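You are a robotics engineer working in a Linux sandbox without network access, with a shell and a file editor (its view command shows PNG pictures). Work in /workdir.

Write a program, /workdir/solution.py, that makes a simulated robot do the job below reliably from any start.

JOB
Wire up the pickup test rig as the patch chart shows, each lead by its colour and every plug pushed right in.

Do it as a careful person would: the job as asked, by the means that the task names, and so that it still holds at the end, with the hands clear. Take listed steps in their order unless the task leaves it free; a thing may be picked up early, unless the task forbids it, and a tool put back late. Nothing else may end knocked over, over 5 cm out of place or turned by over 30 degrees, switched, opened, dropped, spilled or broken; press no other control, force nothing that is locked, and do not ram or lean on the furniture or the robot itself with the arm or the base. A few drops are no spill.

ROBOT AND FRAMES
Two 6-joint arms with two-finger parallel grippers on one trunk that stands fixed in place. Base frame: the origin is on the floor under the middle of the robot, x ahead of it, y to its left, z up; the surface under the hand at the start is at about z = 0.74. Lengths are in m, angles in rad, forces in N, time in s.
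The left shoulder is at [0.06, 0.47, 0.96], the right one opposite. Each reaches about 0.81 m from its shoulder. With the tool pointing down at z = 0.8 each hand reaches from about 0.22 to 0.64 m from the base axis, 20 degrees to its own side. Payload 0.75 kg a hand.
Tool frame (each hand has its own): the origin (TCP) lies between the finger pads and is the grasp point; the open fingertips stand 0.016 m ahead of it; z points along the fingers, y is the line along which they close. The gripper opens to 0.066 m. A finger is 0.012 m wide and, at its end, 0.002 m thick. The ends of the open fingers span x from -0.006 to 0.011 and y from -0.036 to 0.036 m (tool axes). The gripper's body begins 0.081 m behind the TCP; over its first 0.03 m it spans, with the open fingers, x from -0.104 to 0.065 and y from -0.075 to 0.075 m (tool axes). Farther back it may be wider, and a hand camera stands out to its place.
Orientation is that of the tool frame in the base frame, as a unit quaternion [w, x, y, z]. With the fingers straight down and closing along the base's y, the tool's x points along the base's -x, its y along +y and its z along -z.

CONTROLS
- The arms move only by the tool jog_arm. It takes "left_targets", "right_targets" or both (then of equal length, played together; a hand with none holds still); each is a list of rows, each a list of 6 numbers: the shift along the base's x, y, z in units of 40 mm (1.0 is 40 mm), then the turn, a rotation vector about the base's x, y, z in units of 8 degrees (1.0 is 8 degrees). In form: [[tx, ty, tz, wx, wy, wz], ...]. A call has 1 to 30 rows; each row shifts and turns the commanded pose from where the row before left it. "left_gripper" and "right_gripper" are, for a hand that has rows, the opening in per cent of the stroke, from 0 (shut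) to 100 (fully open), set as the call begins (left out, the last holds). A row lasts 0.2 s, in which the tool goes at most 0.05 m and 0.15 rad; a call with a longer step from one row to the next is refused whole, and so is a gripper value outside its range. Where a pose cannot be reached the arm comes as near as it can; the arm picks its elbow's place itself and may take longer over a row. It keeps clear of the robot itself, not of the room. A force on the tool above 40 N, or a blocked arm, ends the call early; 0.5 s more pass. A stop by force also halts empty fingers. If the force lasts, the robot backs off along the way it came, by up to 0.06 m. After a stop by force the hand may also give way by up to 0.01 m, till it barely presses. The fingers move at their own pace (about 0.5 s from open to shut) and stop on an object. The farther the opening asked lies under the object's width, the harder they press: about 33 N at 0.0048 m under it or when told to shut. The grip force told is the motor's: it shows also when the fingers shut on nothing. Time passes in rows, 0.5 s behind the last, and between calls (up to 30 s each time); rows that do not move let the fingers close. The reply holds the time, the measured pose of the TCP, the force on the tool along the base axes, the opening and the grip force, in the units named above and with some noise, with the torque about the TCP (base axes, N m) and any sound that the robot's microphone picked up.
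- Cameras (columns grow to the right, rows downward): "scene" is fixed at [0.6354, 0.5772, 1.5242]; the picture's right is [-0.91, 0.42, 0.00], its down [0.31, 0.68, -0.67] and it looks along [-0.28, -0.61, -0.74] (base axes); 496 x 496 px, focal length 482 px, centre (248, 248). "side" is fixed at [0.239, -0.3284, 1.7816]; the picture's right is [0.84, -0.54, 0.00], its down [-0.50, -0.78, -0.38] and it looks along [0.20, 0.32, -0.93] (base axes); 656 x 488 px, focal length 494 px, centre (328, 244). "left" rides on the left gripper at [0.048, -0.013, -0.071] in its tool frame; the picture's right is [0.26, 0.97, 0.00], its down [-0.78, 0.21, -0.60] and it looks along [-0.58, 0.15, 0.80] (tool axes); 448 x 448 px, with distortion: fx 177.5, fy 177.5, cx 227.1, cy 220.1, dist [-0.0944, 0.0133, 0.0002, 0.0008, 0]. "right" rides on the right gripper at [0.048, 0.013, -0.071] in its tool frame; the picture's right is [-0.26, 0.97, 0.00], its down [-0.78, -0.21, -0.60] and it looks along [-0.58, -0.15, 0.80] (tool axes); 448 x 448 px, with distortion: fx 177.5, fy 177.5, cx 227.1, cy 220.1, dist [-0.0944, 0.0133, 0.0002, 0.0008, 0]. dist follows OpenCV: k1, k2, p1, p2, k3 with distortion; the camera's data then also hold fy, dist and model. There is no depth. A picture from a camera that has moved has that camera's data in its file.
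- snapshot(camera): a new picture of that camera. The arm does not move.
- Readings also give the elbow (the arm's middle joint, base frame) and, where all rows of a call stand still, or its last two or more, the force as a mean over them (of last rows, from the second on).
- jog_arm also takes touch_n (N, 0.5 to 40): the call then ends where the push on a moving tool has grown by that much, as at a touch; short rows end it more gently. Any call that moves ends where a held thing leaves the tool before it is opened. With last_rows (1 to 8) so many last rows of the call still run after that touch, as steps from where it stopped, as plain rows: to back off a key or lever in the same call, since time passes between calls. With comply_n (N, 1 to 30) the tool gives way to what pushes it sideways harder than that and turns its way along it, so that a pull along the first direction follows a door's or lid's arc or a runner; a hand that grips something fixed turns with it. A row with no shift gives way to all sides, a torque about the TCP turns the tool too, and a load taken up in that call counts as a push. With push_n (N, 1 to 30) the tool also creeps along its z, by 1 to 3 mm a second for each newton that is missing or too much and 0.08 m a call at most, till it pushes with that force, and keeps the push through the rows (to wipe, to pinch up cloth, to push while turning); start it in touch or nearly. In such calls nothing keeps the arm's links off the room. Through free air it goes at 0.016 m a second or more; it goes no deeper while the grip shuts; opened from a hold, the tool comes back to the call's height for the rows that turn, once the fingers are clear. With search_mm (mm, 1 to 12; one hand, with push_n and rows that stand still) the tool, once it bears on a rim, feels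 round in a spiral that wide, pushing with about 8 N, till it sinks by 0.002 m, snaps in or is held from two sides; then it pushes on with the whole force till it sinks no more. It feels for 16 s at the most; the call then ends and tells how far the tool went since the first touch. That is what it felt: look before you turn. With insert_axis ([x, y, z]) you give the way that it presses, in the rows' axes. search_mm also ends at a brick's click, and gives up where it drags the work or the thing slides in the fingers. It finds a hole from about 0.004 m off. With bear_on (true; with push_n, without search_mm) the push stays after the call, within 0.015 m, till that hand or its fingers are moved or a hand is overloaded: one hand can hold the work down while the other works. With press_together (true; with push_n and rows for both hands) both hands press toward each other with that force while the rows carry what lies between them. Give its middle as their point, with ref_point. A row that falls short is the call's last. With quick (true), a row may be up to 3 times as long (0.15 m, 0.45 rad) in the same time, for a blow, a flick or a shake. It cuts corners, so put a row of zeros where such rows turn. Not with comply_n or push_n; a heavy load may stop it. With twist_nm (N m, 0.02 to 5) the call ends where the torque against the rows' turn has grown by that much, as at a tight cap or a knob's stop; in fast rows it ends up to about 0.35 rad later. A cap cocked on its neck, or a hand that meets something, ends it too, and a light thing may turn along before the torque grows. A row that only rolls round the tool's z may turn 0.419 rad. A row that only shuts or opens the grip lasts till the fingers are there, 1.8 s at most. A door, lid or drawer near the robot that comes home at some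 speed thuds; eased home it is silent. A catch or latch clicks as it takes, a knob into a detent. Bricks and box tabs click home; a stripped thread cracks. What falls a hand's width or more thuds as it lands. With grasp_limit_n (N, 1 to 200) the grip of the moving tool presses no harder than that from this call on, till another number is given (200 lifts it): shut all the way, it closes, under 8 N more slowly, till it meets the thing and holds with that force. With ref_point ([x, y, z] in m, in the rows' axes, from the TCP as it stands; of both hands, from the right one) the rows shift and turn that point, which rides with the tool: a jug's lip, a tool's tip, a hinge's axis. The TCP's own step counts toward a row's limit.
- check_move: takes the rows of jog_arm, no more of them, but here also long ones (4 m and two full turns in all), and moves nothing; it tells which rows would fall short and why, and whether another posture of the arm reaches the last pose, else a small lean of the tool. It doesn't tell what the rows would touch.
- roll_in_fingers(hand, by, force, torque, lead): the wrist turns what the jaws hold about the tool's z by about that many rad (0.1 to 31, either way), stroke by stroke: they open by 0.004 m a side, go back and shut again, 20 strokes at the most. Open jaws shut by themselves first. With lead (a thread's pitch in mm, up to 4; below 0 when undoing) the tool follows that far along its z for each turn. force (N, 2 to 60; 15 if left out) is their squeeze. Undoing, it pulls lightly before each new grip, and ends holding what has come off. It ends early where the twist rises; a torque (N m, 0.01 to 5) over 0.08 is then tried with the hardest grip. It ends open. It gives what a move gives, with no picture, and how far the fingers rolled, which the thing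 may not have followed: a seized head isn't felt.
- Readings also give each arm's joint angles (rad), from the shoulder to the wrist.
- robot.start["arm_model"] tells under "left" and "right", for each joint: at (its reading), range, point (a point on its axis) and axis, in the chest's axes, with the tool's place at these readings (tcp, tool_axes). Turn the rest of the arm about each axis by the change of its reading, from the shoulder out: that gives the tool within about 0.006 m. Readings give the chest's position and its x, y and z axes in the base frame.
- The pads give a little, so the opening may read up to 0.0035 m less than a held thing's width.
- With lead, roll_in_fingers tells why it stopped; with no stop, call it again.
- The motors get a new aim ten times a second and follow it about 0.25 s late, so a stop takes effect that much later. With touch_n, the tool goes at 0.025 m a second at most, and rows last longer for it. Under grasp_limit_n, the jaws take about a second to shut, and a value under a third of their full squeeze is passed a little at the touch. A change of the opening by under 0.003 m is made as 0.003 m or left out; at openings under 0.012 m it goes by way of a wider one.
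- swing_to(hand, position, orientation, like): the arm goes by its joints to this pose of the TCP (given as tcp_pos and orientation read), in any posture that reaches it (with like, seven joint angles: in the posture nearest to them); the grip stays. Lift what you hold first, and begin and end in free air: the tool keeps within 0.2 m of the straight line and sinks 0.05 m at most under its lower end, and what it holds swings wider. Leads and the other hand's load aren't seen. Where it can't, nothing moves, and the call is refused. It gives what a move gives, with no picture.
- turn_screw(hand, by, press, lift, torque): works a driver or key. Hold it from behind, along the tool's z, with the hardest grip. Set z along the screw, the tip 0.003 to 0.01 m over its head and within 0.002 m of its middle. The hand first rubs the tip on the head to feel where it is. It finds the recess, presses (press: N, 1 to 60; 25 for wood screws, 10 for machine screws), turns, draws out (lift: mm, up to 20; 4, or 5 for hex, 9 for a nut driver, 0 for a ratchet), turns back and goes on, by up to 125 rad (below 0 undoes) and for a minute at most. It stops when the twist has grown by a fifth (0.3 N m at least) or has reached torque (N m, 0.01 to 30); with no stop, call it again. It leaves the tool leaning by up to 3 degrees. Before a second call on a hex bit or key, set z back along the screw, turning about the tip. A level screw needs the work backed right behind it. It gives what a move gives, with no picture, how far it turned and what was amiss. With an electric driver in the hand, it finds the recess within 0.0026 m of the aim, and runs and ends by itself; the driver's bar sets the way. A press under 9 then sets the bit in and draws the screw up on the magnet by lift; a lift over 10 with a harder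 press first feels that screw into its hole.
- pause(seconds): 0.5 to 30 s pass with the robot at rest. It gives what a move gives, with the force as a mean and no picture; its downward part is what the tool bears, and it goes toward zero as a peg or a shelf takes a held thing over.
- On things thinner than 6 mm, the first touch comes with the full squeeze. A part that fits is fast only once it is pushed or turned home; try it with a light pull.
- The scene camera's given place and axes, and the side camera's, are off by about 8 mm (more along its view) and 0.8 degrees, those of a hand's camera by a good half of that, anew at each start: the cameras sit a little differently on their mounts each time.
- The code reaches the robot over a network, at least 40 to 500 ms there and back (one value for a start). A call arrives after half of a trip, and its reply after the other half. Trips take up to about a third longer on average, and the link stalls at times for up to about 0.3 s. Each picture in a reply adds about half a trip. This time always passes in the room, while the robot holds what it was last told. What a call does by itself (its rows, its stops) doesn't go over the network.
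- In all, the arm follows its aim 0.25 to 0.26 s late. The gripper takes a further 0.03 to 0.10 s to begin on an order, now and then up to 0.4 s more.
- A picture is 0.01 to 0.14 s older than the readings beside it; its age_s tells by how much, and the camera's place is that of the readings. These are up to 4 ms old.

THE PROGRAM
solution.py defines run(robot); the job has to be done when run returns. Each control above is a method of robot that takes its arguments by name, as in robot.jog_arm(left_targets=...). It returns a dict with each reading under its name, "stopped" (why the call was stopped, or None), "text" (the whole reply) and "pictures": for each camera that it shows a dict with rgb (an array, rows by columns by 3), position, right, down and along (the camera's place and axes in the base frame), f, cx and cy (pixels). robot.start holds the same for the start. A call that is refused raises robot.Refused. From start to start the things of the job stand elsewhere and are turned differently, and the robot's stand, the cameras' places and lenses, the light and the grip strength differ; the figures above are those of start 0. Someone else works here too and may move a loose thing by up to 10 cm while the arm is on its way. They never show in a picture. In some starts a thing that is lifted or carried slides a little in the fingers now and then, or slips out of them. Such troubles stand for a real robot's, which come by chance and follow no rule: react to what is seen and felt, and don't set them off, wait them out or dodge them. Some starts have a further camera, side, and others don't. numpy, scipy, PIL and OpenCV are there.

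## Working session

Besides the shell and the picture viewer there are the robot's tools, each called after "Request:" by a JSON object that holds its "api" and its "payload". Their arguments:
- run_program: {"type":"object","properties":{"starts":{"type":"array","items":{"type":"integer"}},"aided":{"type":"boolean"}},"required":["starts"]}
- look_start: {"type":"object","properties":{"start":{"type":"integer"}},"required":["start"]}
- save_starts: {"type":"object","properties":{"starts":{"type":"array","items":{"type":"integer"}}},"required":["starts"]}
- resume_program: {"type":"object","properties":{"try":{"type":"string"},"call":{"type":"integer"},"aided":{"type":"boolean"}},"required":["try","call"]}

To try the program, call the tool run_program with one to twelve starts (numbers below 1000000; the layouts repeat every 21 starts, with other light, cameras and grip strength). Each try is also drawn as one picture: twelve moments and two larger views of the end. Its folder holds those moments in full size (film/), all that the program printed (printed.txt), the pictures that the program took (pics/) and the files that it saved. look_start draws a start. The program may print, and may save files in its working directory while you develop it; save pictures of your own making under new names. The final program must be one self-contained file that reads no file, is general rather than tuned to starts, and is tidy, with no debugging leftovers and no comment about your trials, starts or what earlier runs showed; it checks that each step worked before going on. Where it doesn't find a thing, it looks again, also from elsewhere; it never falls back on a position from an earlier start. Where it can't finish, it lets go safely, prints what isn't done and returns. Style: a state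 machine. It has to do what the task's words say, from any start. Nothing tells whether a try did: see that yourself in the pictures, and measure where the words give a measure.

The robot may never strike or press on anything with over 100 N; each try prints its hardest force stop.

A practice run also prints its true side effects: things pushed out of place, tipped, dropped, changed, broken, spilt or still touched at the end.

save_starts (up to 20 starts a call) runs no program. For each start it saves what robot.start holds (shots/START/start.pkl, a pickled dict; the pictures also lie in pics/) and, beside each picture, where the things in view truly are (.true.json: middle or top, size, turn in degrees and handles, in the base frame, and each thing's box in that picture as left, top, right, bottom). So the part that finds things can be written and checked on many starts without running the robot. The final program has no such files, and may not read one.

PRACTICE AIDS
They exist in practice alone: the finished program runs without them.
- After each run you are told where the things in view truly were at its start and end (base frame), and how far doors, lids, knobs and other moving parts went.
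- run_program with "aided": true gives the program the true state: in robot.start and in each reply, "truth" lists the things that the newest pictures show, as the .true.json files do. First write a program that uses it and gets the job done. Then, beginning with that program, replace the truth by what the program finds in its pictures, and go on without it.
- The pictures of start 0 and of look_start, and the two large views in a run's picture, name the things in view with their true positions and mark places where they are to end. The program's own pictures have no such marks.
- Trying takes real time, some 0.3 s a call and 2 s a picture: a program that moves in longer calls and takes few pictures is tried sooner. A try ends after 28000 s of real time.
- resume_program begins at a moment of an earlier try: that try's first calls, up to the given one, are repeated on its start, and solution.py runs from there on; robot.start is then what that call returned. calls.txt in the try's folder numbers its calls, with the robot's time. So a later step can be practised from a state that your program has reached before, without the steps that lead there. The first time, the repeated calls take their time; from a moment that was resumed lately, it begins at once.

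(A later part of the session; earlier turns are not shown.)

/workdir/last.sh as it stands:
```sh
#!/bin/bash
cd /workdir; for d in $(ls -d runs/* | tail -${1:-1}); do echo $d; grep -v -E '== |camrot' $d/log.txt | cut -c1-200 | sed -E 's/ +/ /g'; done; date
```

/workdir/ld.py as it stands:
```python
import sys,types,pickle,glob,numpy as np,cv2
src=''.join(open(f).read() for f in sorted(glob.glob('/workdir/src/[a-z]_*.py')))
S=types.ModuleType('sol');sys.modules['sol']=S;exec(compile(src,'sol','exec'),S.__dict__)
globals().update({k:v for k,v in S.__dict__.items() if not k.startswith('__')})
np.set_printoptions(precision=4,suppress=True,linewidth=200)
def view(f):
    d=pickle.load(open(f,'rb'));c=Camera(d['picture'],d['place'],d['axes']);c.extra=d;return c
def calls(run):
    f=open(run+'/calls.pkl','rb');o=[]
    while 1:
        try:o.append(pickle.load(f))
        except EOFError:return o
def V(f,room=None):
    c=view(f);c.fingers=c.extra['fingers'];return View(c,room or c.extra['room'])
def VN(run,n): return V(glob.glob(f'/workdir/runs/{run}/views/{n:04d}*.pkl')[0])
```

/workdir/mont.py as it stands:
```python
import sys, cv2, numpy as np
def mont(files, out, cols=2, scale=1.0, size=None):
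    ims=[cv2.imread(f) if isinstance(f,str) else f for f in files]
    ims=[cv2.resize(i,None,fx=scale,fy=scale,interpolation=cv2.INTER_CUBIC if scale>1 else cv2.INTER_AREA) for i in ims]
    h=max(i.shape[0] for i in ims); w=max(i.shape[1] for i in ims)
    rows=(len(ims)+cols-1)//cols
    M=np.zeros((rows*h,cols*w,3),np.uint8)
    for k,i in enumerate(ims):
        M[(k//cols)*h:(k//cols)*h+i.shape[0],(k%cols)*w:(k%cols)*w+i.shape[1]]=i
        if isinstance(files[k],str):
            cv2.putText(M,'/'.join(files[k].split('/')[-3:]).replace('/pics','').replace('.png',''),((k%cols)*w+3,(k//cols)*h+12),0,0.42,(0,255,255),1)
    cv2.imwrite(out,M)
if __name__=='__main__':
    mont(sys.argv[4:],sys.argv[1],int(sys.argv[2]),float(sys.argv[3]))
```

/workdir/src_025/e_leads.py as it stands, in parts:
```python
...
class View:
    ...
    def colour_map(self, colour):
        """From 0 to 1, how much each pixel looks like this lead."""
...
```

Request:
{"api": "resume_program", "payload": {"try": "026_start13", "call": 76, "aided": true}}

```text
start 13: the program ran to its end; ended at 209 s after 15 calls; force stops 0; side effects: red patch a is still touched; picture: runs/028_start13/film.png
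truly, at the start (base frame, m): red patch lead middle [0.298, 0.243, 0.743]; red plug middle [0.296, 0.157, 0.746], turned 103.0 degrees; red plug middle [0.335, 0.166, 0.746], turned 102.0 degrees; white patch lead middle [0.42, -0.395, 0.743]; white plug middle [0.426, -0.309, 0.746], turned 73.0 degrees; white plug middle [0.464, -0.321, 0.746], turned 73.0 degrees; blue patch lead middle [0.522, 0.296, 0.743]; blue plug middle [0.511, 0.211, 0.746], turned 97.0 degrees; blue plug middle [0.551, 0.215, 0.746], turned 97.0 degrees; green patch lead middle [0.538, -0.431, 0.743]; green plug middle [0.508, -0.351, 0.746], turned 97.0 degrees; green plug middle [0.548, -0.346, 0.746], turned 98.0 degrees; yellow patch lead middle [0.631, 0.298, 0.743]; yellow plug middle [0.603, 0.217, 0.746], turned 84.0 degrees; yellow plug middle [0.642, 0.213, 0.746], turned 84.0 degrees; purple patch lead middle [0.664, -0.407, 0.743]
truly, at the end (base frame, m): red patch lead middle [0.502, 0.1, 0.801]; red plug middle [0.497, 0.109, 0.792], turned 2.0 degrees; red plug middle [0.405, 0.073, 0.758], turned 54.0 degrees; white patch lead middle [0.42, -0.395, 0.743]; white plug middle [0.426, -0.309, 0.746], turned 73.0 degrees; white plug middle [0.464, -0.321, 0.746], turned 73.0 degrees; blue patch lead middle [0.522, 0.296, 0.743]; blue plug middle [0.511, 0.211, 0.746], turned 97.0 degrees; blue plug middle [0.551, 0.215, 0.746], turned 97.0 degrees; green patch lead middle [0.538, -0.431, 0.743]; green plug middle [0.508, -0.351, 0.746], turned 97.0 degrees; green plug middle [0.548, -0.346, 0.746], turned 98.0 degrees; yellow patch lead middle [0.631, 0.298, 0.743]; yellow plug middle [0.603, 0.217, 0.746], turned 84.0 degrees; yellow plug middle [0.642, 0.213, 0.746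], turned 84.0 degrees; purple patch lead middle [0.664, -0.407, 0.743]
```

```bash
cd /workdir && ./last.sh
```

```text
runs/028_start13
[77] hole True [-0.4 -0.5 0.1] plug 0.85 [ 0.5 0.2 -0. ] 0.0108
[80] peck [0. 0. 0.] 1 miss [-0.5 -0.6 -0.8] at [ 0.6 -0.1 -0.5]
[82] push 4 0 0.2 0 at [-0.8 0.2 -3.1] rot [0.3 0.2 0.6] [-4. 7. 5.] 0 ([0.498, 0.108, 0.803], 1, 2.0, [0.779, 0.827])
[84] push 4 1 0.2 0 at [-0.7 0.6 -4.4] rot [-0.2 0.1 0.4] [-5. 8. 6.] 0 ([0.498, 0.109, 0.802], 1, 2.0, [0.777, 0.826])
[84] PINERR left [-0.8 0.4 0. ] learnt [0. 0. 0.] pecks 1
[86] push 8 1 0.4 0 at [-1.5 0.9 -7.8] rot [-0.3 0.2 0.1] [-0. 3. 8.] 0 ([0.498, 0.109, 0.798], 2, 2.0, [0.774, 0.822])
[88] push 17 1 1.4 0 at [-1.5 1. -9.7] rot [-0.9 0.6 0.9] [-1. 1. 16.] 0 ([0.498, 0.109, 0.796], 2, 2.0, [0.772, 0.82])
[90] push 19 3 1.9 2 at [ -2.8 1. -13.9] rot [-0.4 0.7 1. ] [-1. 1. 18.] 1 ([0.497, 0.109, 0.792], 4, 2.0, [0.768, 0.817])
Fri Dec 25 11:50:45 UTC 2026
```

```bash
cd /workdir && for r in 026_start13 026_start4 026_start8; do echo "## $r"; grep -E -B7 'lies badly' runs/$r/log.txt | grep -v '== ' | head -5| cut -c1-190 | sed -E 's/ +/ /g'; done; ls runs/026_start13/views | grep png | sed -n '/0216/,$p;/^02[12]/p' | head -14 | tr '\n' ' '; python3 mont.py /tmp/m.png 4 0.9 runs/026_start13/views/02{1[789],2,30,31,32}*.png runs/026_start13/views/0177*.png runs/026_start13/views/0178*.png
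```

```text
## 026_start13
[223] plan 23 1.41 <[-121. 92.8 -21.9] yaw 174 dip 46.1 s 0.83> right tilt 42 z [ 0.0705 0.3956 -0.9157] rest None
[227] measure <[-120.2 94. -22.9] yaw 177 dip 47.0 s 0.81> <[-120.6 95. -22.5] yaw 174 dip 45.5 s 0.81> shift [0.4 1.6 1.6] base [np.float64(0.42)]
[231] width 0.01 32.9 passes 1 miss [-1. 0.7 1.6]
[232] held [-0.5 0. 14.5] 42.3 0.27 shift [1.1 1.3 0. ]
[232] SETBACK white the plug lies badly in the fingers
## 026_start4
[197] plan 28 1.29 <[-130.1 95.9 -19.4] yaw -171 dip 38.5 s 0.83> right tilt 42 z [-0.1373 0.3575 -0.9238] rest None
[201] measure <[-129.4 96.1 -22.3] yaw -172 dip 40.5 s 0.84> <[-128.4 95.7 -23.3] yaw -170 dip 41.6 s 0.84> shift [ 1.2 -2.4 3.4] base [np.float64(0.66)]
[205] width 0.0109 33.0 passes 1 miss [-1.4 0.7 1.2]
[206] held [-0.6 0. 13.5] 42.1 0.21 shift [ 3.1 1.6 -0. ]
[206] SETBACK white the plug lies badly in the fingers
## 026_start8
[182] plan 29 1.18 <[-124.7 103.6 -20. ] yaw 161 dip 40.4 s 0.87> left tilt 42 z [ 0.0598 0.1896 -0.98 ] rest None
[187] measure <[-124.9 104. -20.4] yaw 162 dip 39.9 s 0.91> <[-124.7 103.4 -20.7] yaw 162 dip 40.9 s 0.91> shift [ 0.5 -0.3 0.4] base [np.float64(0.81)]
[191] width 0.011 32.6 passes 1 miss [ 1.1 0.2 -0.3]
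[192] held [ 2.3 0. 14.8] 41.9 0.53 shift [2.1 0.4 0. ]
[192] SETBACK white the plug lies badly in the fingers
0219_scene.png 0221_white_wide.png 0223_white_close.png 0225_white_side.png 0227_white_before.png [ WARN:0@0.029] global loadsave.cpp:275 findDecoder imread_('runs/026_start13/views/0230*.png'): can't open/read file: check file path/integrity
[ WARN:0@0.029] global loadsave.cpp:275 findDecoder imread_('runs/026_start13/views/0231*.png'): can't open/read file: check file path/integrity
Traceback (most recent call last):
  File "/workdir/mont.py", line 14, in <module>
    mont(sys.argv[4:],sys.argv[1],int(sys.argv[2]),float(sys.argv[3]))
    ~~~~^^^^^^^^^^^^^^^^^^^^^^^^^^^^^^^^^^^^^^^^^^^^^^^^^^^^^^^^^^^^^^
  File "/workdir/mont.py", line 4, in mont
    ims=[cv2.resize(i,None,fx=scale,fy=scale,interpolation=cv2.INTER_CUBIC if scale>1 else cv2.INTER_AREA) for i in ims]
         ~~~~~~~~~~^^^^^^^^^^^^^^^^^^^^^^^^^^^^^^^^^^^^^^^^^^^^^^^^^^^^^^^^^^^^^^^^^^^^^^^^^^^^^^^^^^^^^^^
cv2.error: OpenCV(4.12.0) /io/opencv/modules/imgproc/src/resize.cpp:4208: error: (-215:Assertion failed) !ssize.empty() in function 'resize'
```

View /tmp/m.png

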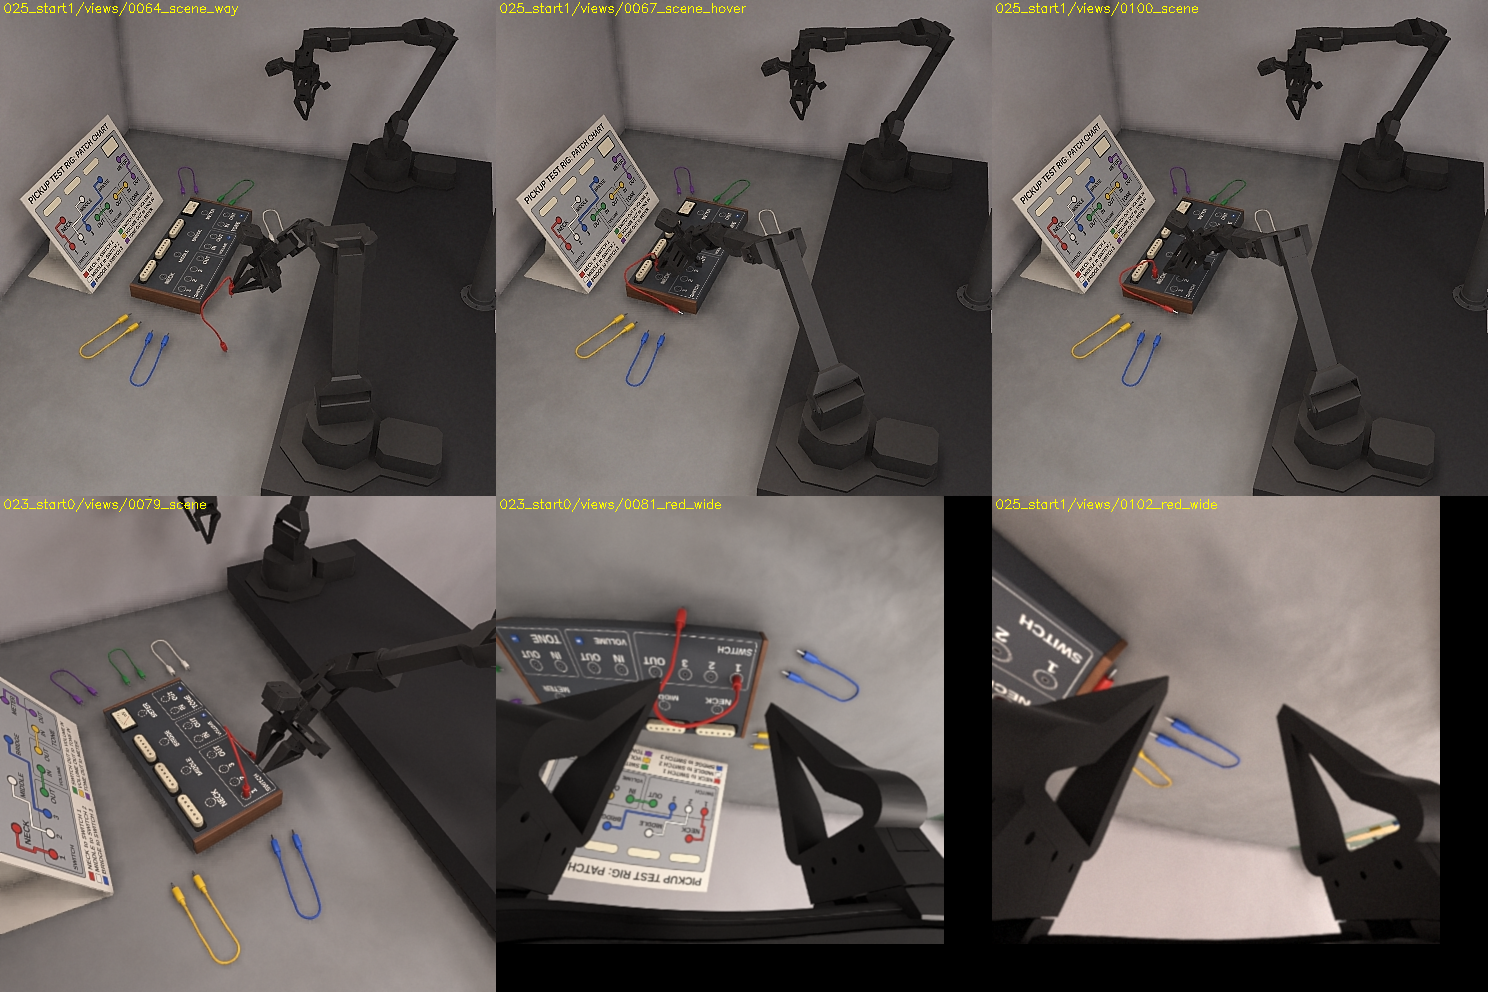

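```bash
cd /workdir && python3 - <<'EOF'
from ld import *
from mont import mont
ims=[];ms=[]
for run,n in (('026_start13',223),('026_start13',227),('026_start13',232),('026_start4',206),('026_start13',177)):
    v=VN(run,n); ims.append(v.camera.rgb[40:340,70:370,::-1].copy()); ms.append(cv2.cvtColor((v.colour_map('white')[40:340,70:370]*255).astype(np.uint8),cv2.COLOR_GRAY2BGR))
mont(ims+ms,'/tmp/m.png',5,1.0)
EOF
```

```text
(no output)
```

View /tmp/m.png

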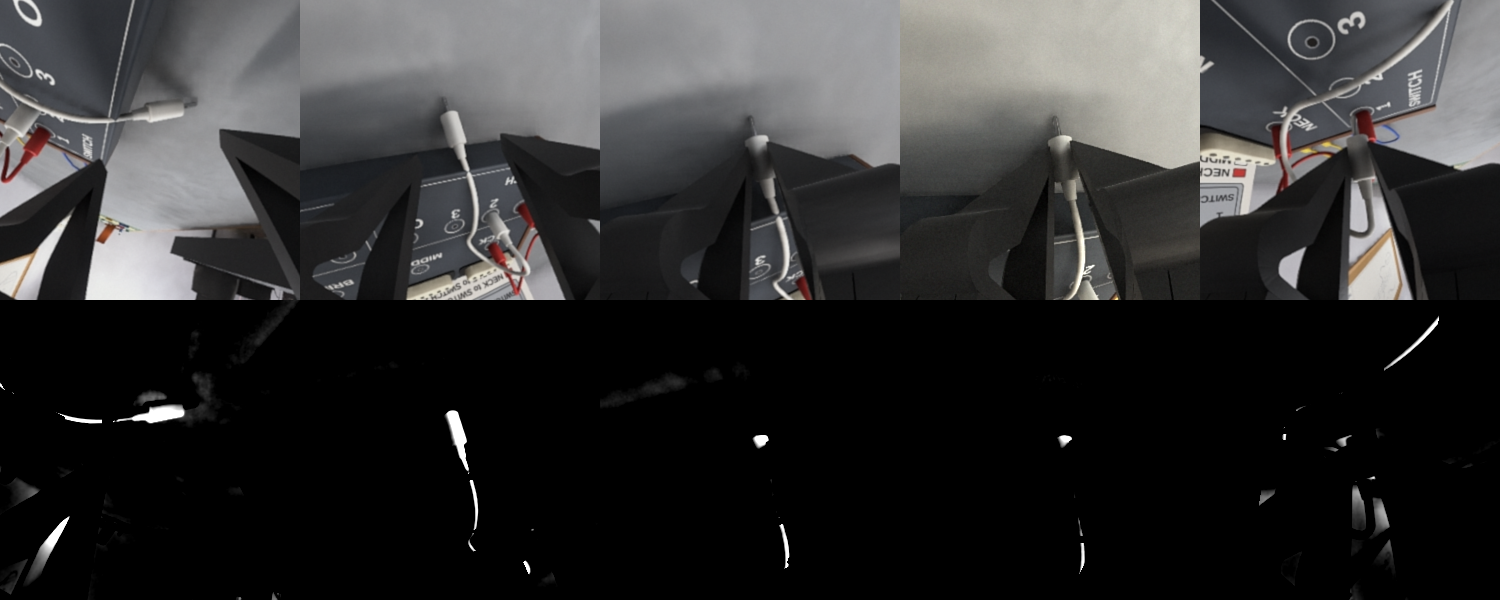

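```bash
cd /workdir && python3 - <<'EOF'
from ld import *
for n,name,k,r in calls('runs/026_start0')[177:185]:
    print(n,name,len(k.get('right_targets',[])),r['right_tcp_pos'],r['right_force'],r['right_gripper_width'],str(r['stopped'])[:70],r.get('heard'))
EOF
for r in 026_start10 026_start9 ; do echo "## $r"; grep -E '\] (push|peck|PINERR|way|SEATED|SETBACK|REGRIP|held|hole|plan|width)' runs/$r/log.txt | sed -n '/SEATED/,/PINERR/p' | head -24 | cut -c1-150 | sed -E 's/ +/ /g'; done; python3 mont.py /tmp/m.png 4 0.85 runs/026_start10/views/009*_red_hover.png runs/026_start10/views/009*_scene_hover.png runs/026_start9/views/009*_red_hover.png runs/026_start9/views/009*_scene_hover.png runs/026_start0/views/020*_hover.png runs/026_start2/views/019*_hover.png
```

```text
178 jog_arm 15 [0.4337, 0.0458, 0.8115] [-1.0, 5.6, 18.9] 0.0108 None None
179 jog_arm 5 [0.4339, 0.0458, 0.8122] [7.7, 8.7, 0.6] 0.0108 None None
180 jog_arm 3 [0.4285, 0.0424, 0.8133] [14.0, 18.0, -16.9] 0.0108 None None
181 jog_arm 14 [0.4231, 0.0394, 0.8138] [1.8, -1.3, -0.6] 0.0111 stopped in row 3 (right hand): the force on the tool passed its limit  None
182 jog_arm 3 [0.4194, 0.0371, 0.8145] [7.7, 13.9, -23.5] 0.0111 None None
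183 jog_arm 14 [0.4148, 0.0346, 0.8146] [4.5, 2.1, 3.8] 0.0114 stopped in row 3 (right hand): the force on the tool passed its limit  None
184 jog_arm 4 [0.4153, 0.0348, 0.8148] [-1.7, -0.6, -0.3] 0.0255 None None
185 jog_arm 6 [0.4222, 0.0066, 0.8578] [9.7, 10.0, -5.0] 0.0255 None None
## 026_start10
[79] SEATED SWITCH 1 attempt 1
[86] plan 20 2.49 <[-124.3 112.6 -24.4] yaw 171 dip 45.4 s 0.96> left tilt 42 z [ 0.0109 -0.1889 -0.9819] rest None
[94] width 0.0105 24.2 passes 2 miss [-0.3 -0.7 0.4]
[95] held [ 0.4 -0. 14.1] 41.4 0.82 shift [-0.1 0.5 0. ]
[96] way 2.1 yaw -75 [ 0.47 0.79 1.33 1.08 0.7 -1.6 ]
[98] hole True [0.1 0.4 0.6] plug 0.67 [-0.3 0.8 -0. ] 0.0103
[103] peck [0. 0. 0.] 3 miss [ 0.5 0.7 -0.3] at [ 0.8 -0.8 -1.3]
[104] push 4 0 0 at [ 0.9 -0.4 -1.9] rot [-0. -0.2 -0.3] [5. 6. 5.] 1 
[105] push 5 2 0 at [-0.1 -1. -3. ] rot [ 0.2 0.3 -0.1] [14. 13. -2.] 1 
[106] push 7 3 0 at [-1.2 -0.9 -3.5] rot [ 0.4 0.3 -0.3] [13. 15. -2.] 1 
[109] peck [ 1.7 -0. 0. ] 5 miss [0.5 0. 0.3] at [ 1.9 1.1 -0.4]
[110] push 4 0 0 at [ 2.1 1.6 -0.5] rot [-0.2 -0.3 -0.2] [6. 8. 9.] 1 
[112] peck [-1.7 0. 0. ] 6 miss [-0. -0.3 -0.3] at [-1.1 -0.3 -2.4]
[113] push 4 0 0 at [-1.5 -0.4 -3.6] rot [-0.2 -0.1 0.1] [ 2. -1. 5.] 1 
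[114] push 5 2 0 at [-2.4 -1. -4.2] rot [ 0.4 0.3 -0.3] [13. 14. -3.] 1 
[115] push 7 3 0 at [-4.4 -1.2 -4.4] rot [ 0.2 0.1 -0. ] [14. 15. -1.] 1 
[117] peck [0.6 1.5 0. ] 7 miss [0.9 0.7 0.4] at [ 1.1 2.2 -0.7]
[118] push 4 0 0 at [ 0.9 2.4 -0.7] rot [-0.6 -0.3 0.2] [2. 1. 7.] 1 
[120] peck [-0.6 -1.5 0. ] 8 miss [-0.4 -0.1 0.2] at [ 0.3 0.1 -0.7]
[121] push 4 0 0 at [ 0.3 0.7 -0.8] rot [-0.6 -0.3 -0.1] [3. 3. 7.] 1 
[127] peck [3.4 0. 0. ] 13 miss [ 0.7 -1.5 0.6] at [ 2. 0.8 -0.8]
[128] push 4 0 0 at [ 2.2 1.2 -1.1] rot [-0.3 -0.3 0.1] [11. 12. 4.] 1 
[130] peck [-3.4 -0. 0. ] 14 miss [-0.5 0.8 -0.7] at [-4.4 0. -2.3]
[131] push 4 0 0 at [-4.8 -0.5 -3.2] rot [-0. -0.2 -0.3] [7. 7. 4.] 1 
## 026_start9
[72] SEATED SWITCH 1 attempt 1
[79] plan 23 3.09 <[-145. 96.4 -22.9] yaw -168 dip 35.2 s 0.96> left tilt 42 z [-0.0849 -0.2093 -0.9742] rest None
[87] width 0.0098 33.2 passes 2 miss [-0. -0. 0.5]
[88] held [ 0.9 0. 14.7] 41.9 0.92 shift [ 1.9 -0.1 -0. ]
[89] way 2.03 yaw -75 [ 0.51 0.87 1.18 0.97 0.68 -1.43]
[91] hole True [ 0.6 -0. 1.5] plug 0.71 [-5.4 -0.5 -0. ] 0.0098
[97] peck [0. 0. 0.] 4 miss [-0.4 0.3 0.8] at [1.7 0.1 0.3]
[98] push 4 0 0 at [ 1.5 -0.1 0.2] rot [-0.1 -0.2 -0.2] [3. 5. 8.] 1 
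[102] peck [1.7 0. 0. ] 7 miss [0.6 0.4 0. ] at [ 1.6 -0.3 0.4]
[103] push 4 0 0 at [ 1. -0.5 0.4] rot [ 0. -0.1 -0.4] [1. 0. 8.] 1 
[106] peck [-1.7 -0. 0. ] 9 miss [ 0.1 -0.8 0.6] at [-1. 1.3 0.2]
[107] push 4 0 0 at [-1.6 1. 0.3] rot [ 0.1 -0.3 -0.4] [7. 9. 8.] 1 
[110] peck [0.6 1.5 0. ] 11 miss [ 0. -0.3 0.3] at [ 0.9 1.8 -0.1]
[111] push 4 0 0 at [-0.4 1.8 -0.5] rot [-0.1 -0.3 -0.2] [ 7. 10. 8.] 1 
[113] peck [-0.6 -1.5 0. ] 12 miss [ 0.7 -0. 0. ] at [-0.8 -1.8 -0.6]
[114] push 4 0 0 at [-2.1 -2.1 -0.9] rot [-0.1 -0.3 -0.1] [6. 8. 8.] 1 
[115] push 5 2 0 at [-8.1 -3.4 -3.8] rot [ 0.3 0.7 -0.2] [4. 9. 0.] 1 
[115] PINERR left [-8.4 -3.3 0. ] learnt [-0.6 -0.3 0. ] pecks 5
[184] SEATED NECK attempt 3
[190] plan 10 1.17 <[-201.8 -206.9 -36. ] yaw 102 dip -0.0 s 0.93> right tilt 42 z [-0.155 0.6509 -0.7431] rest None
[199] width 0.0109 32.7 passes 2 miss [-0.6 0.3 -0.5]
[200] held [ 0.9 -0. 13.6] 42.2 0.85 shift [ 1.2 -1.2 -0. ]
[201] way 0.59 yaw 75 [ 0.72 0.91 1.1 0.88 0.59 -1.23]
[207] hole True [ 1.6 -2.1 -0.4] plug 0.02 [-2.8 -2.6 0. ] 0.0108
```

View /tmp/m.png

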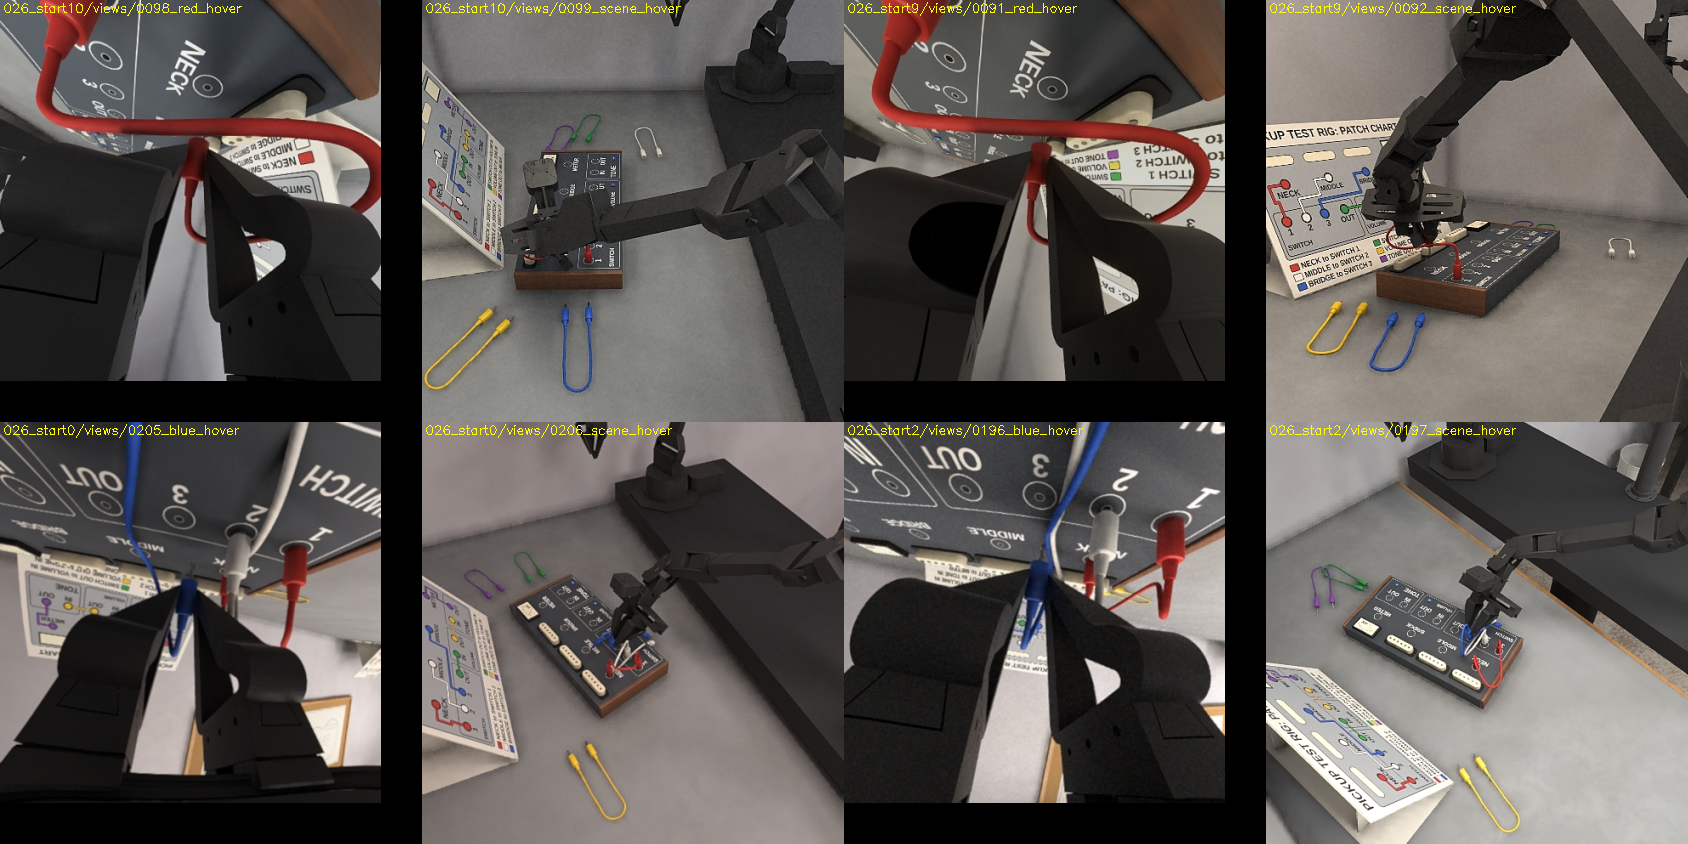

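```bash
cd /workdir && for r in 025_start5 025_start8; do grep -E '\] (plan|way|SEATED)' runs/$r/log.txt | sed -n '/SEATED/,$p' | head -3 | cut -c1-150| sed -E 's/ +/ /g'; done; echo; for r in runs/026_start*; do grep -E '\] (plan|way|SEATED)' $r/log.txt | grep -A2 'SEATED SWITCH' | grep -v -E 'SEATED|--' | cut -c1-90 | sed -E 's/ +/ /g; s/ z \[.*//; s/\[[0-9]+\] //; s/(way [0-9.]+ yaw [-0-9]+).*/\1/' | tr '\n' '|'; echo; done; python3 mont.py /tmp/m.png 4 0.8 runs/025_start5/views/008[3-9]*.png runs/025_start8/views/02{3[7-9],4[0-3]}*.png
```

```text
[83] SEATED NECK attempt 1
[92] plan 16 1.02 <[ 7.2 230.4 -27. ] yaw 163 dip 32.2 s 0.94> left tilt 37 z [-0.1614 -0.1588 -0.974 ] rest None
[101] way 0.0 yaw 0 [ 1.03 0.69 1.59 -1.33 0.75 1.97]
[237] SEATED NECK attempt 4
[244] plan 22 0.45 <[-112.7 175.2 -23.7] yaw -178 dip 44.9 s 0.94> left tilt 42 z [ 0.0507 -0.0056 -0.9987] rest None
[252] way 0.07 yaw 7 [ 0.91 0.59 1.74 -1.32 0.6 1.9 ]

plan 36 1.37 <[-145.7 71.4 -27.1] yaw -162 dip 36.6 s 0.96> right tilt 42|way 1.19 yaw 68|
plan 12 2.61 <[-115.7 132.5 -21.1] yaw 165 dip 43.5 s 0.95> left tilt 42|way 2.08 yaw -75|
plan 20 2.49 <[-124.3 112.6 -24.4] yaw 171 dip 45.4 s 0.96> left tilt 42|way 2.1 yaw -75|
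plan 35 5.02 <[-131.5 21.4 -27. ] yaw 155 dip 31.4 s 0.96> left tilt 15|plan 27 5.43 <[-161.6 79.9 -33.9] yaw 142 dip -1.8 s 0.94> left tilt 0|
plan 14 2.72 <[-122.5 120. -22.2] yaw -168 dip 42.2 s 0.96> left tilt 42|way 2.16 yaw -75|plan 23 1.41 <[-121. 92.8 -21.9] yaw 174 dip 46.1 s 0.83> right tilt 42|plan 18 2.16 <[-116.7 100. -22. ] yaw 177 dip 46.3 s 0.82> right tilt 32|
plan 36 1.9 <[-134. 139. -25.4] yaw 100 dip 33.9 s 0.95> right tilt 42|way 1.23 yaw 75|plan 24 1.2 <[-126.9 97.8 -19.3] yaw -173 dip 42.1 s 0.79> right tilt 42|
plan 29 3.09 <[-134.7 109.7 -22.9] yaw 176 dip 41.5 s 0.96> left tilt 42|way 2.58 yaw -75|
plan 27 2.78 <[-144. 85.6 -27.7] yaw -170 dip 36.3 s 0.96> left tilt 42|way 2.11 yaw -75|plan 61 2.57 <[-135.7 120.4 -28.3] yaw -153 dip 29.5 s 0.95> right tilt 32|way 0.0 yaw 0|
plan 19 2.95 <[-133.1 113.6 -25.4] yaw -154 dip 35.3 s 0.96> left tilt 42|way 2.12 yaw -75|plan 28 1.29 <[-130.1 95.9 -19.4] yaw -171 dip 38.5 s 0.83> right tilt 42|plan 25 1.61 <[-125.7 97.2 -23.1] yaw -174 dip 42.8 s 0.90> right tilt 42|plan 59 3.02 <[-149.1 95.7 -27.5] yaw -167 dip 26.9 s 0.95> left tilt 15|plan 46 3.0 <[-162.6 12.7 -32.5] yaw -130 dip 8.2 s 0.95> left tilt 0|
plan 24 2.63 <[-128.5 123.1 -24.5] yaw -152 dip 39.3 s 0.95> left tilt 42|way 2.09 yaw -75|
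plan 25 2.44 <[-128. 129.7 -22.8] yaw -174 dip 42.9 s 0.96> left tilt 42|way 2.0 yaw 38|plan 29 1.18 <[-124.7 103.6 -20. ] yaw 161 dip 40.4 s 0.87> left tilt 42|plan 14 1.26 <[-113.7 99.2 -20.9] yaw 164 dip 42.2 s 0.89> left tilt 42|
plan 23 3.09 <[-145. 96.4 -22.9] yaw -168 dip 35.2 s 0.96> left tilt 42|way 2.03 yaw -75|[ WARN:0@0.017] global loadsave.cpp:275 findDecoder imread_('runs/025_start8/views/023[7-9]*.png'): can't open/read file: check file path/integrity
Traceback (most recent call last):
  File "/workdir/mont.py", line 14, in <module>
    mont(sys.argv[4:],sys.argv[1],int(sys.argv[2]),float(sys.argv[3]))
    ~~~~^^^^^^^^^^^^^^^^^^^^^^^^^^^^^^^^^^^^^^^^^^^^^^^^^^^^^^^^^^^^^^
  File "/workdir/mont.py", line 4, in mont
    ims=[cv2.resize(i,None,fx=scale,fy=scale,interpolation=cv2.INTER_CUBIC if scale>1 else cv2.INTER_AREA) for i in ims]
         ~~~~~~~~~~^^^^^^^^^^^^^^^^^^^^^^^^^^^^^^^^^^^^^^^^^^^^^^^^^^^^^^^^^^^^^^^^^^^^^^^^^^^^^^^^^^^^^^^
cv2.error: OpenCV(4.12.0) /io/opencv/modules/imgproc/src/resize.cpp:4208: error: (-215:Assertion failed) !ssize.empty() in function 'resize'
```

View /tmp/m.png

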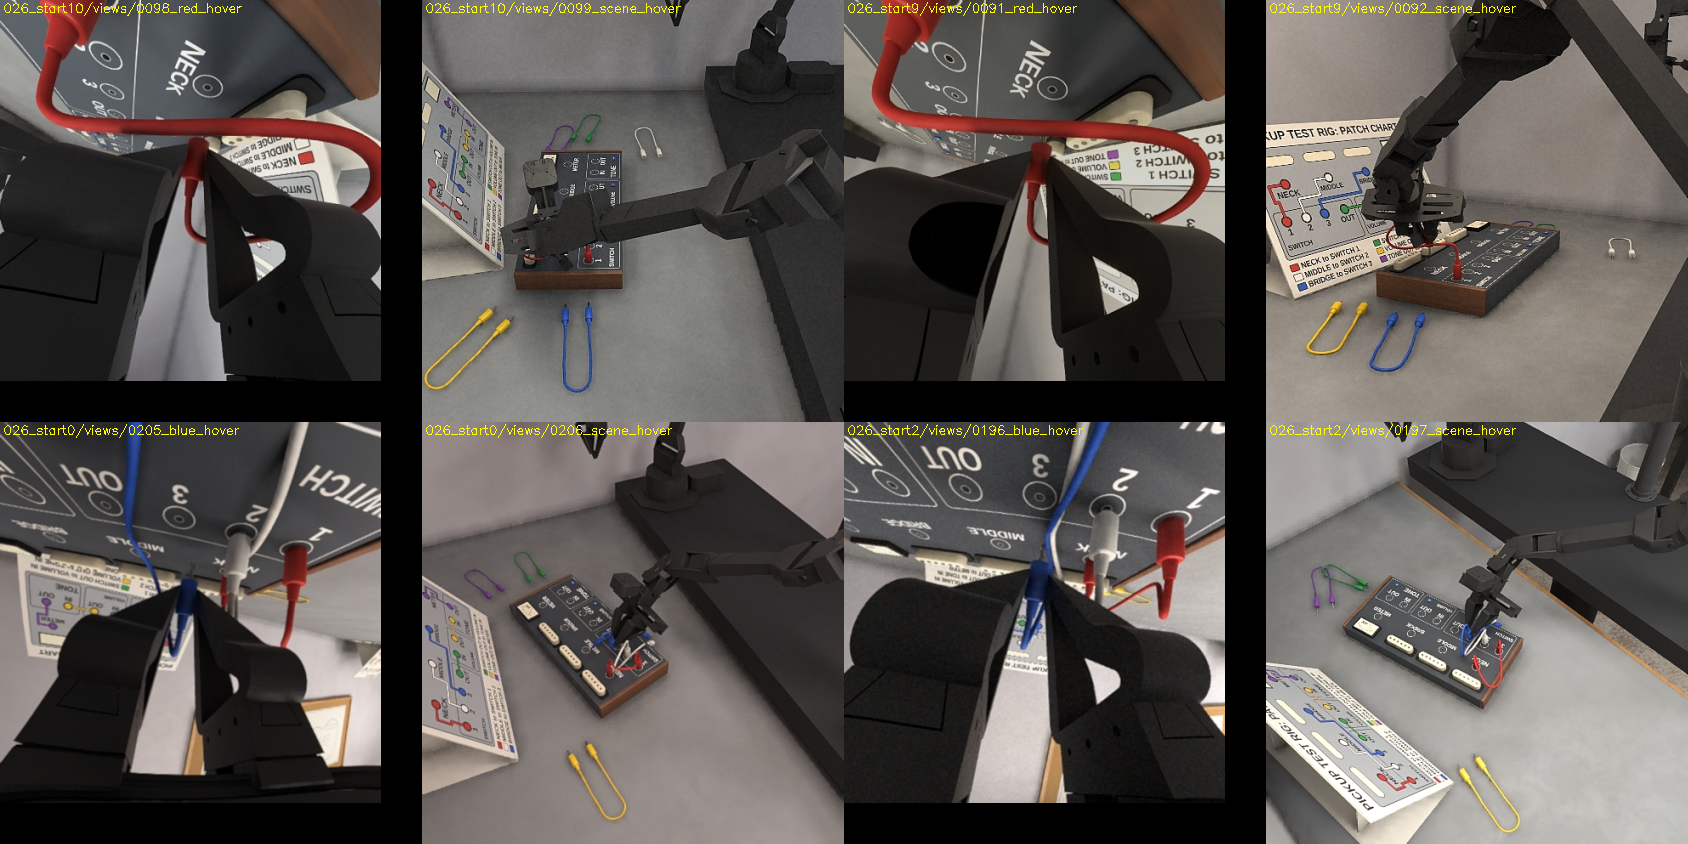

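```bash
cd /workdir && sed -i 's/^    ims=\[cv2.imread(f) if/    import os; files=[f for f in files if not isinstance(f,str) or os.path.exists(f)]\n    ims=[cv2.imread(f) if/' mont.py; for r in 026_start0 026_start2 026_start1; do echo "## $r"; sed -n '/== pick blue/,/SETBACK/p' runs/$r/log.txt | grep -E '\] (push|peck|PINERR|way|held|hole|plan|width)' | head -14 | cut -c1-120 | sed -E 's/ +/ /g; s/ rot .*//'; done; head -12 runs/026_start14/log.txt | cut -c1-150
```

```text
## 026_start0
[197] width 0.0108 33.1 passes 2 miss [ 0.2 0.5 -0.4]
[198] held [ 1.5 0. 14. ] 41.9 0.85 shift [0.2 0.1 0. ]
[199] way 0.01 yaw 0 [ 1.15 0.86 1.19 -0.96 1.08 1.8 ]
[205] hole False [0. 0. 0.] plug 0.9 [ 0.2 0.1 -0. ] 0.0108
[209] peck [0. 0. 0.] 2 miss [ 0.6 0.2 -0.8] at [-0.7 -1. -0.5]
[210] push 4 0 0 at [-0.7 -1.3 -0.8]
[213] peck [1.7 0. 0. ] 4 miss [0.5 0.1 0.7] at [ 0.8 -0.4 -0.5]
[214] push 4 0 0 at [ 0.8 -0.7 -0.7]
[216] peck [-1.7 -0. 0. ] 5 miss [0.6 0.2 0. ] at [-3. -0.5 -0.5]
[217] push 4 0 0 at [-3.1 -0.8 -0.6]
[219] peck [0.6 1.5 0. ] 6 miss [-0.4 0.5 -0.8] at [ 0.7 0.4 -0.5]
[220] push 4 0 0 at [ 0.6 0. -0.6]
[224] peck [-0.6 -1.5 0. ] 9 miss [ 0.8 -0.6 0.8] at [-1.6 -1. -0.5]
[225] push 4 0 0 at [-1.8 -1.1 -0.6]
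## 026_start2
[188] width 0.0108 32.9 passes 1 miss [ 0.4 -0.8 -0.6]
[189] held [ 1.7 -0. 13.8] 42.2 0.88 shift [ 1.2 -0.4 -0. ]
[190] way 0.07 yaw -8 [ 1.07 0.87 1.16 -0.97 0.97 1.68]
[196] hole False [0. 0. 0.] plug 0.81 [ 0.4 0.5 -0. ] 0.0108
[200] peck [0. 0. 0.] 2 miss [ 0.2 0.1 -0.5] at [ 0.4 -0.1 -0. ]
[201] push 4 0 0 at [ 0.1 -0.2 -0.3]
[203] peck [1.7 0. 0. ] 3 miss [ 0.7 -0.2 -0.2] at [ 1.4 0.3 -0. ]
[204] push 4 0 0 at [ 1.2 0.1 -0.3]
[206] peck [-1.7 -0. 0. ] 4 miss [ 0.2 0.1 -0.4] at [-1. -0.8 -0.1]
[207] push 4 0 0 at [-1.2 -0.9 -0.4]
[209] peck [0.6 1.5 0. ] 5 miss [ 0.1 0.2 -0.2] at [ 0.8 1.1 -0.2]
[210] push 4 0 0 at [ 0.5 1.3 -0.4]
[212] peck [-0.6 -1.5 0. ] 6 miss [-0.1 0.5 0.2] at [-0.2 -1.2 0.1]
[213] push 4 0 0 at [-0.5 -1.1 -0.1]
## 026_start1
[223] width 0.011 33.4 passes 1 miss [ 1. -1.9 -0.8]
[224] held [ 2.1 -0. 14.5] 41.8 0.85 shift [0.6 0.2 0. ]
[225] way 0.0 yaw 0 [ 1. 0.81 1.29 -1.04 0.75 1.6 ]
[231] hole False [0. 0. 0.] plug 0.9 [ 1. 0.5 -0. ] 0.011
[234] peck [0. 0. 0.] 1 miss [ 0.2 0.5 -1.5] at [ 0.9 -1.3 1.3]
[235] push 4 0 0 at [ 0.9 -1.6 1.2]
[237] peck [1.7 0. 0. ] 2 miss [-0.4 0.2 0.3] at [ 2.8 -0.7 1.5]
[238] push 4 0 0 at [ 2.7 -0.8 1.4]
[241] peck [-1.7 -0. 0. ] 4 miss [-0.5 -0.6 0.9] at [-1. 0.8 1.4]
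[242] push 4 0 0 at [-0.8 0.5 1.3]
[245] peck [0.6 1.5 0. ] 6 miss [ 0.1 0.2 -0.4] at [0.8 1.1 1.2]
[246] push 4 0 0 at [1.4 0.6 1.2]
[248] peck [-0.6 -1.5 0. ] 7 miss [-1. -0.4 1.4] at [ 0.7 -1.8 1.1]
[249] push 4 0 0 at [ 1.5 -2.6 1.3]
[0] == start None None right t 0.0 real 0 cpu 0 11:14:42
[2] == calibrate None None right t 5.2 real 4 cpu 0 11:14:46
[6] SETBACK None did not see the rig
[6] == recover None None left t 12.7 real 14 cpu 1 11:14:56
[8] == calibrate None None left t 16.8 real 17 cpu 1 11:14:59
[10] SETBACK None did not see the rig
[10] == recover None None left t 18.1 real 19 cpu 1 11:15:01
[12] == calibrate None None left t 22.1 real 22 cpu 1 11:15:04
[31] cal [ 0.493  -0.1555  0.7822 -0.12  ] [(4, array([-0.0002, -0.0036,  0.0047,  0.0104, -0.0084, -0.014 ]), array([-0.0044, -0.0007, -0.0029,  0.00
[31] == read_chart None None right t 63.8 real 70 cpu 3 11:15:52
[33] chart ({'red': ['SWITCH 1', 'NECK'], 'white': ['SWITCH 2', 'MIDDLE'], 'blue': ['SWITCH 3', 'BRIDGE'], 'green': ['SWITCH OUT', 'VOLUME IN'], 'yell
       [ 0.0222,  0.9994, -0.0272],
```

```bash
cd /workdir && python3 - <<'EOF'
from ld import *
for run,a,b in (('026_start14',188,193),('026_start3',155,160),('026_start10',207,212)):
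  for n,name,k,r in calls('runs/'+run)[a-1:b]:
    if name=='jog_arm': print(n,len(k.get('right_targets',[])),r['right_tcp_pos'],r['right_force'],r['right_gripper_width'],str(r['stopped'])[:110],r.get('heard'))
EOF
```

```text
188 15 [0.5226, -0.0316, 0.8077] [-6.7, -6.4, 19.7] 0.0101 None None
189 15 [0.522, -0.0325, 0.8032] [-3.8, -6.4, 20.1] 0.0101 None None
190 15 [0.5187, -0.0304, 0.7961] [0.6, 1.9, 0.4] 0.0 stopped in row 15 (right hand): the held thing left the tool; the commanded pose is now the measured one thud
191 4 [0.5188, -0.0303, 0.7962] [1.2, 0.6, -0.5] 0.025 None None
192 6 [0.5075, -0.0632, 0.833] [8.3, 6.4, -5.8] 0.025 None None
193 13 [0.5137, -0.0382, 0.8853] [-10.8, -9.2, -0.1] 0.0658 None None
155 15 [0.4809, 0.0344, 0.8183] [-4.9, -0.6, 20.6] 0.0106 None None
156 15 [0.4806, 0.0326, 0.8141] [-2.1, -0.8, 21.6] 0.0106 None None
157 15 [0.4798, 0.0302, 0.8089] [-1.7, -2.5, 3.1] 0.0 stopped in row 11 (right hand): the held thing left the tool; the commanded pose is now the measured one None
158 4 [0.4797, 0.0302, 0.809] [-1.4, -0.5, 0.5] 0.0251 None None
159 6 [0.4716, -0.0032, 0.8447] [8.5, 7.7, -6.3] 0.0251 None None
160 20 [0.4201, 0.0497, 0.8799] [-7.1, -11.5, -0.1] 0.0661 None None
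207 15 [0.4811, 0.0609, 0.806] [-6.1, -6.2, 20.6] 0.0107 None None
208 15 [0.4808, 0.0598, 0.8009] [-4.6, -4.0, 19.8] 0.0107 None None
209 15 [0.4843, 0.0567, 0.7986] [0.8, 0.7, 0.2] 0.0 stopped in row 3 (right hand): the held thing left the tool; the commanded pose is now the measured one None
210 4 [0.4855, 0.0555, 0.7983] [-0.8, -1.8, -0.1] 0.025 None None
211 6 [0.4763, 0.0252, 0.8339] [11.1, 10.4, -6.0] 0.025 None None
212 21 [0.4366, 0.0663, 0.8845] [-11.0, -19.5, -1.7] 0.0659 None None
```

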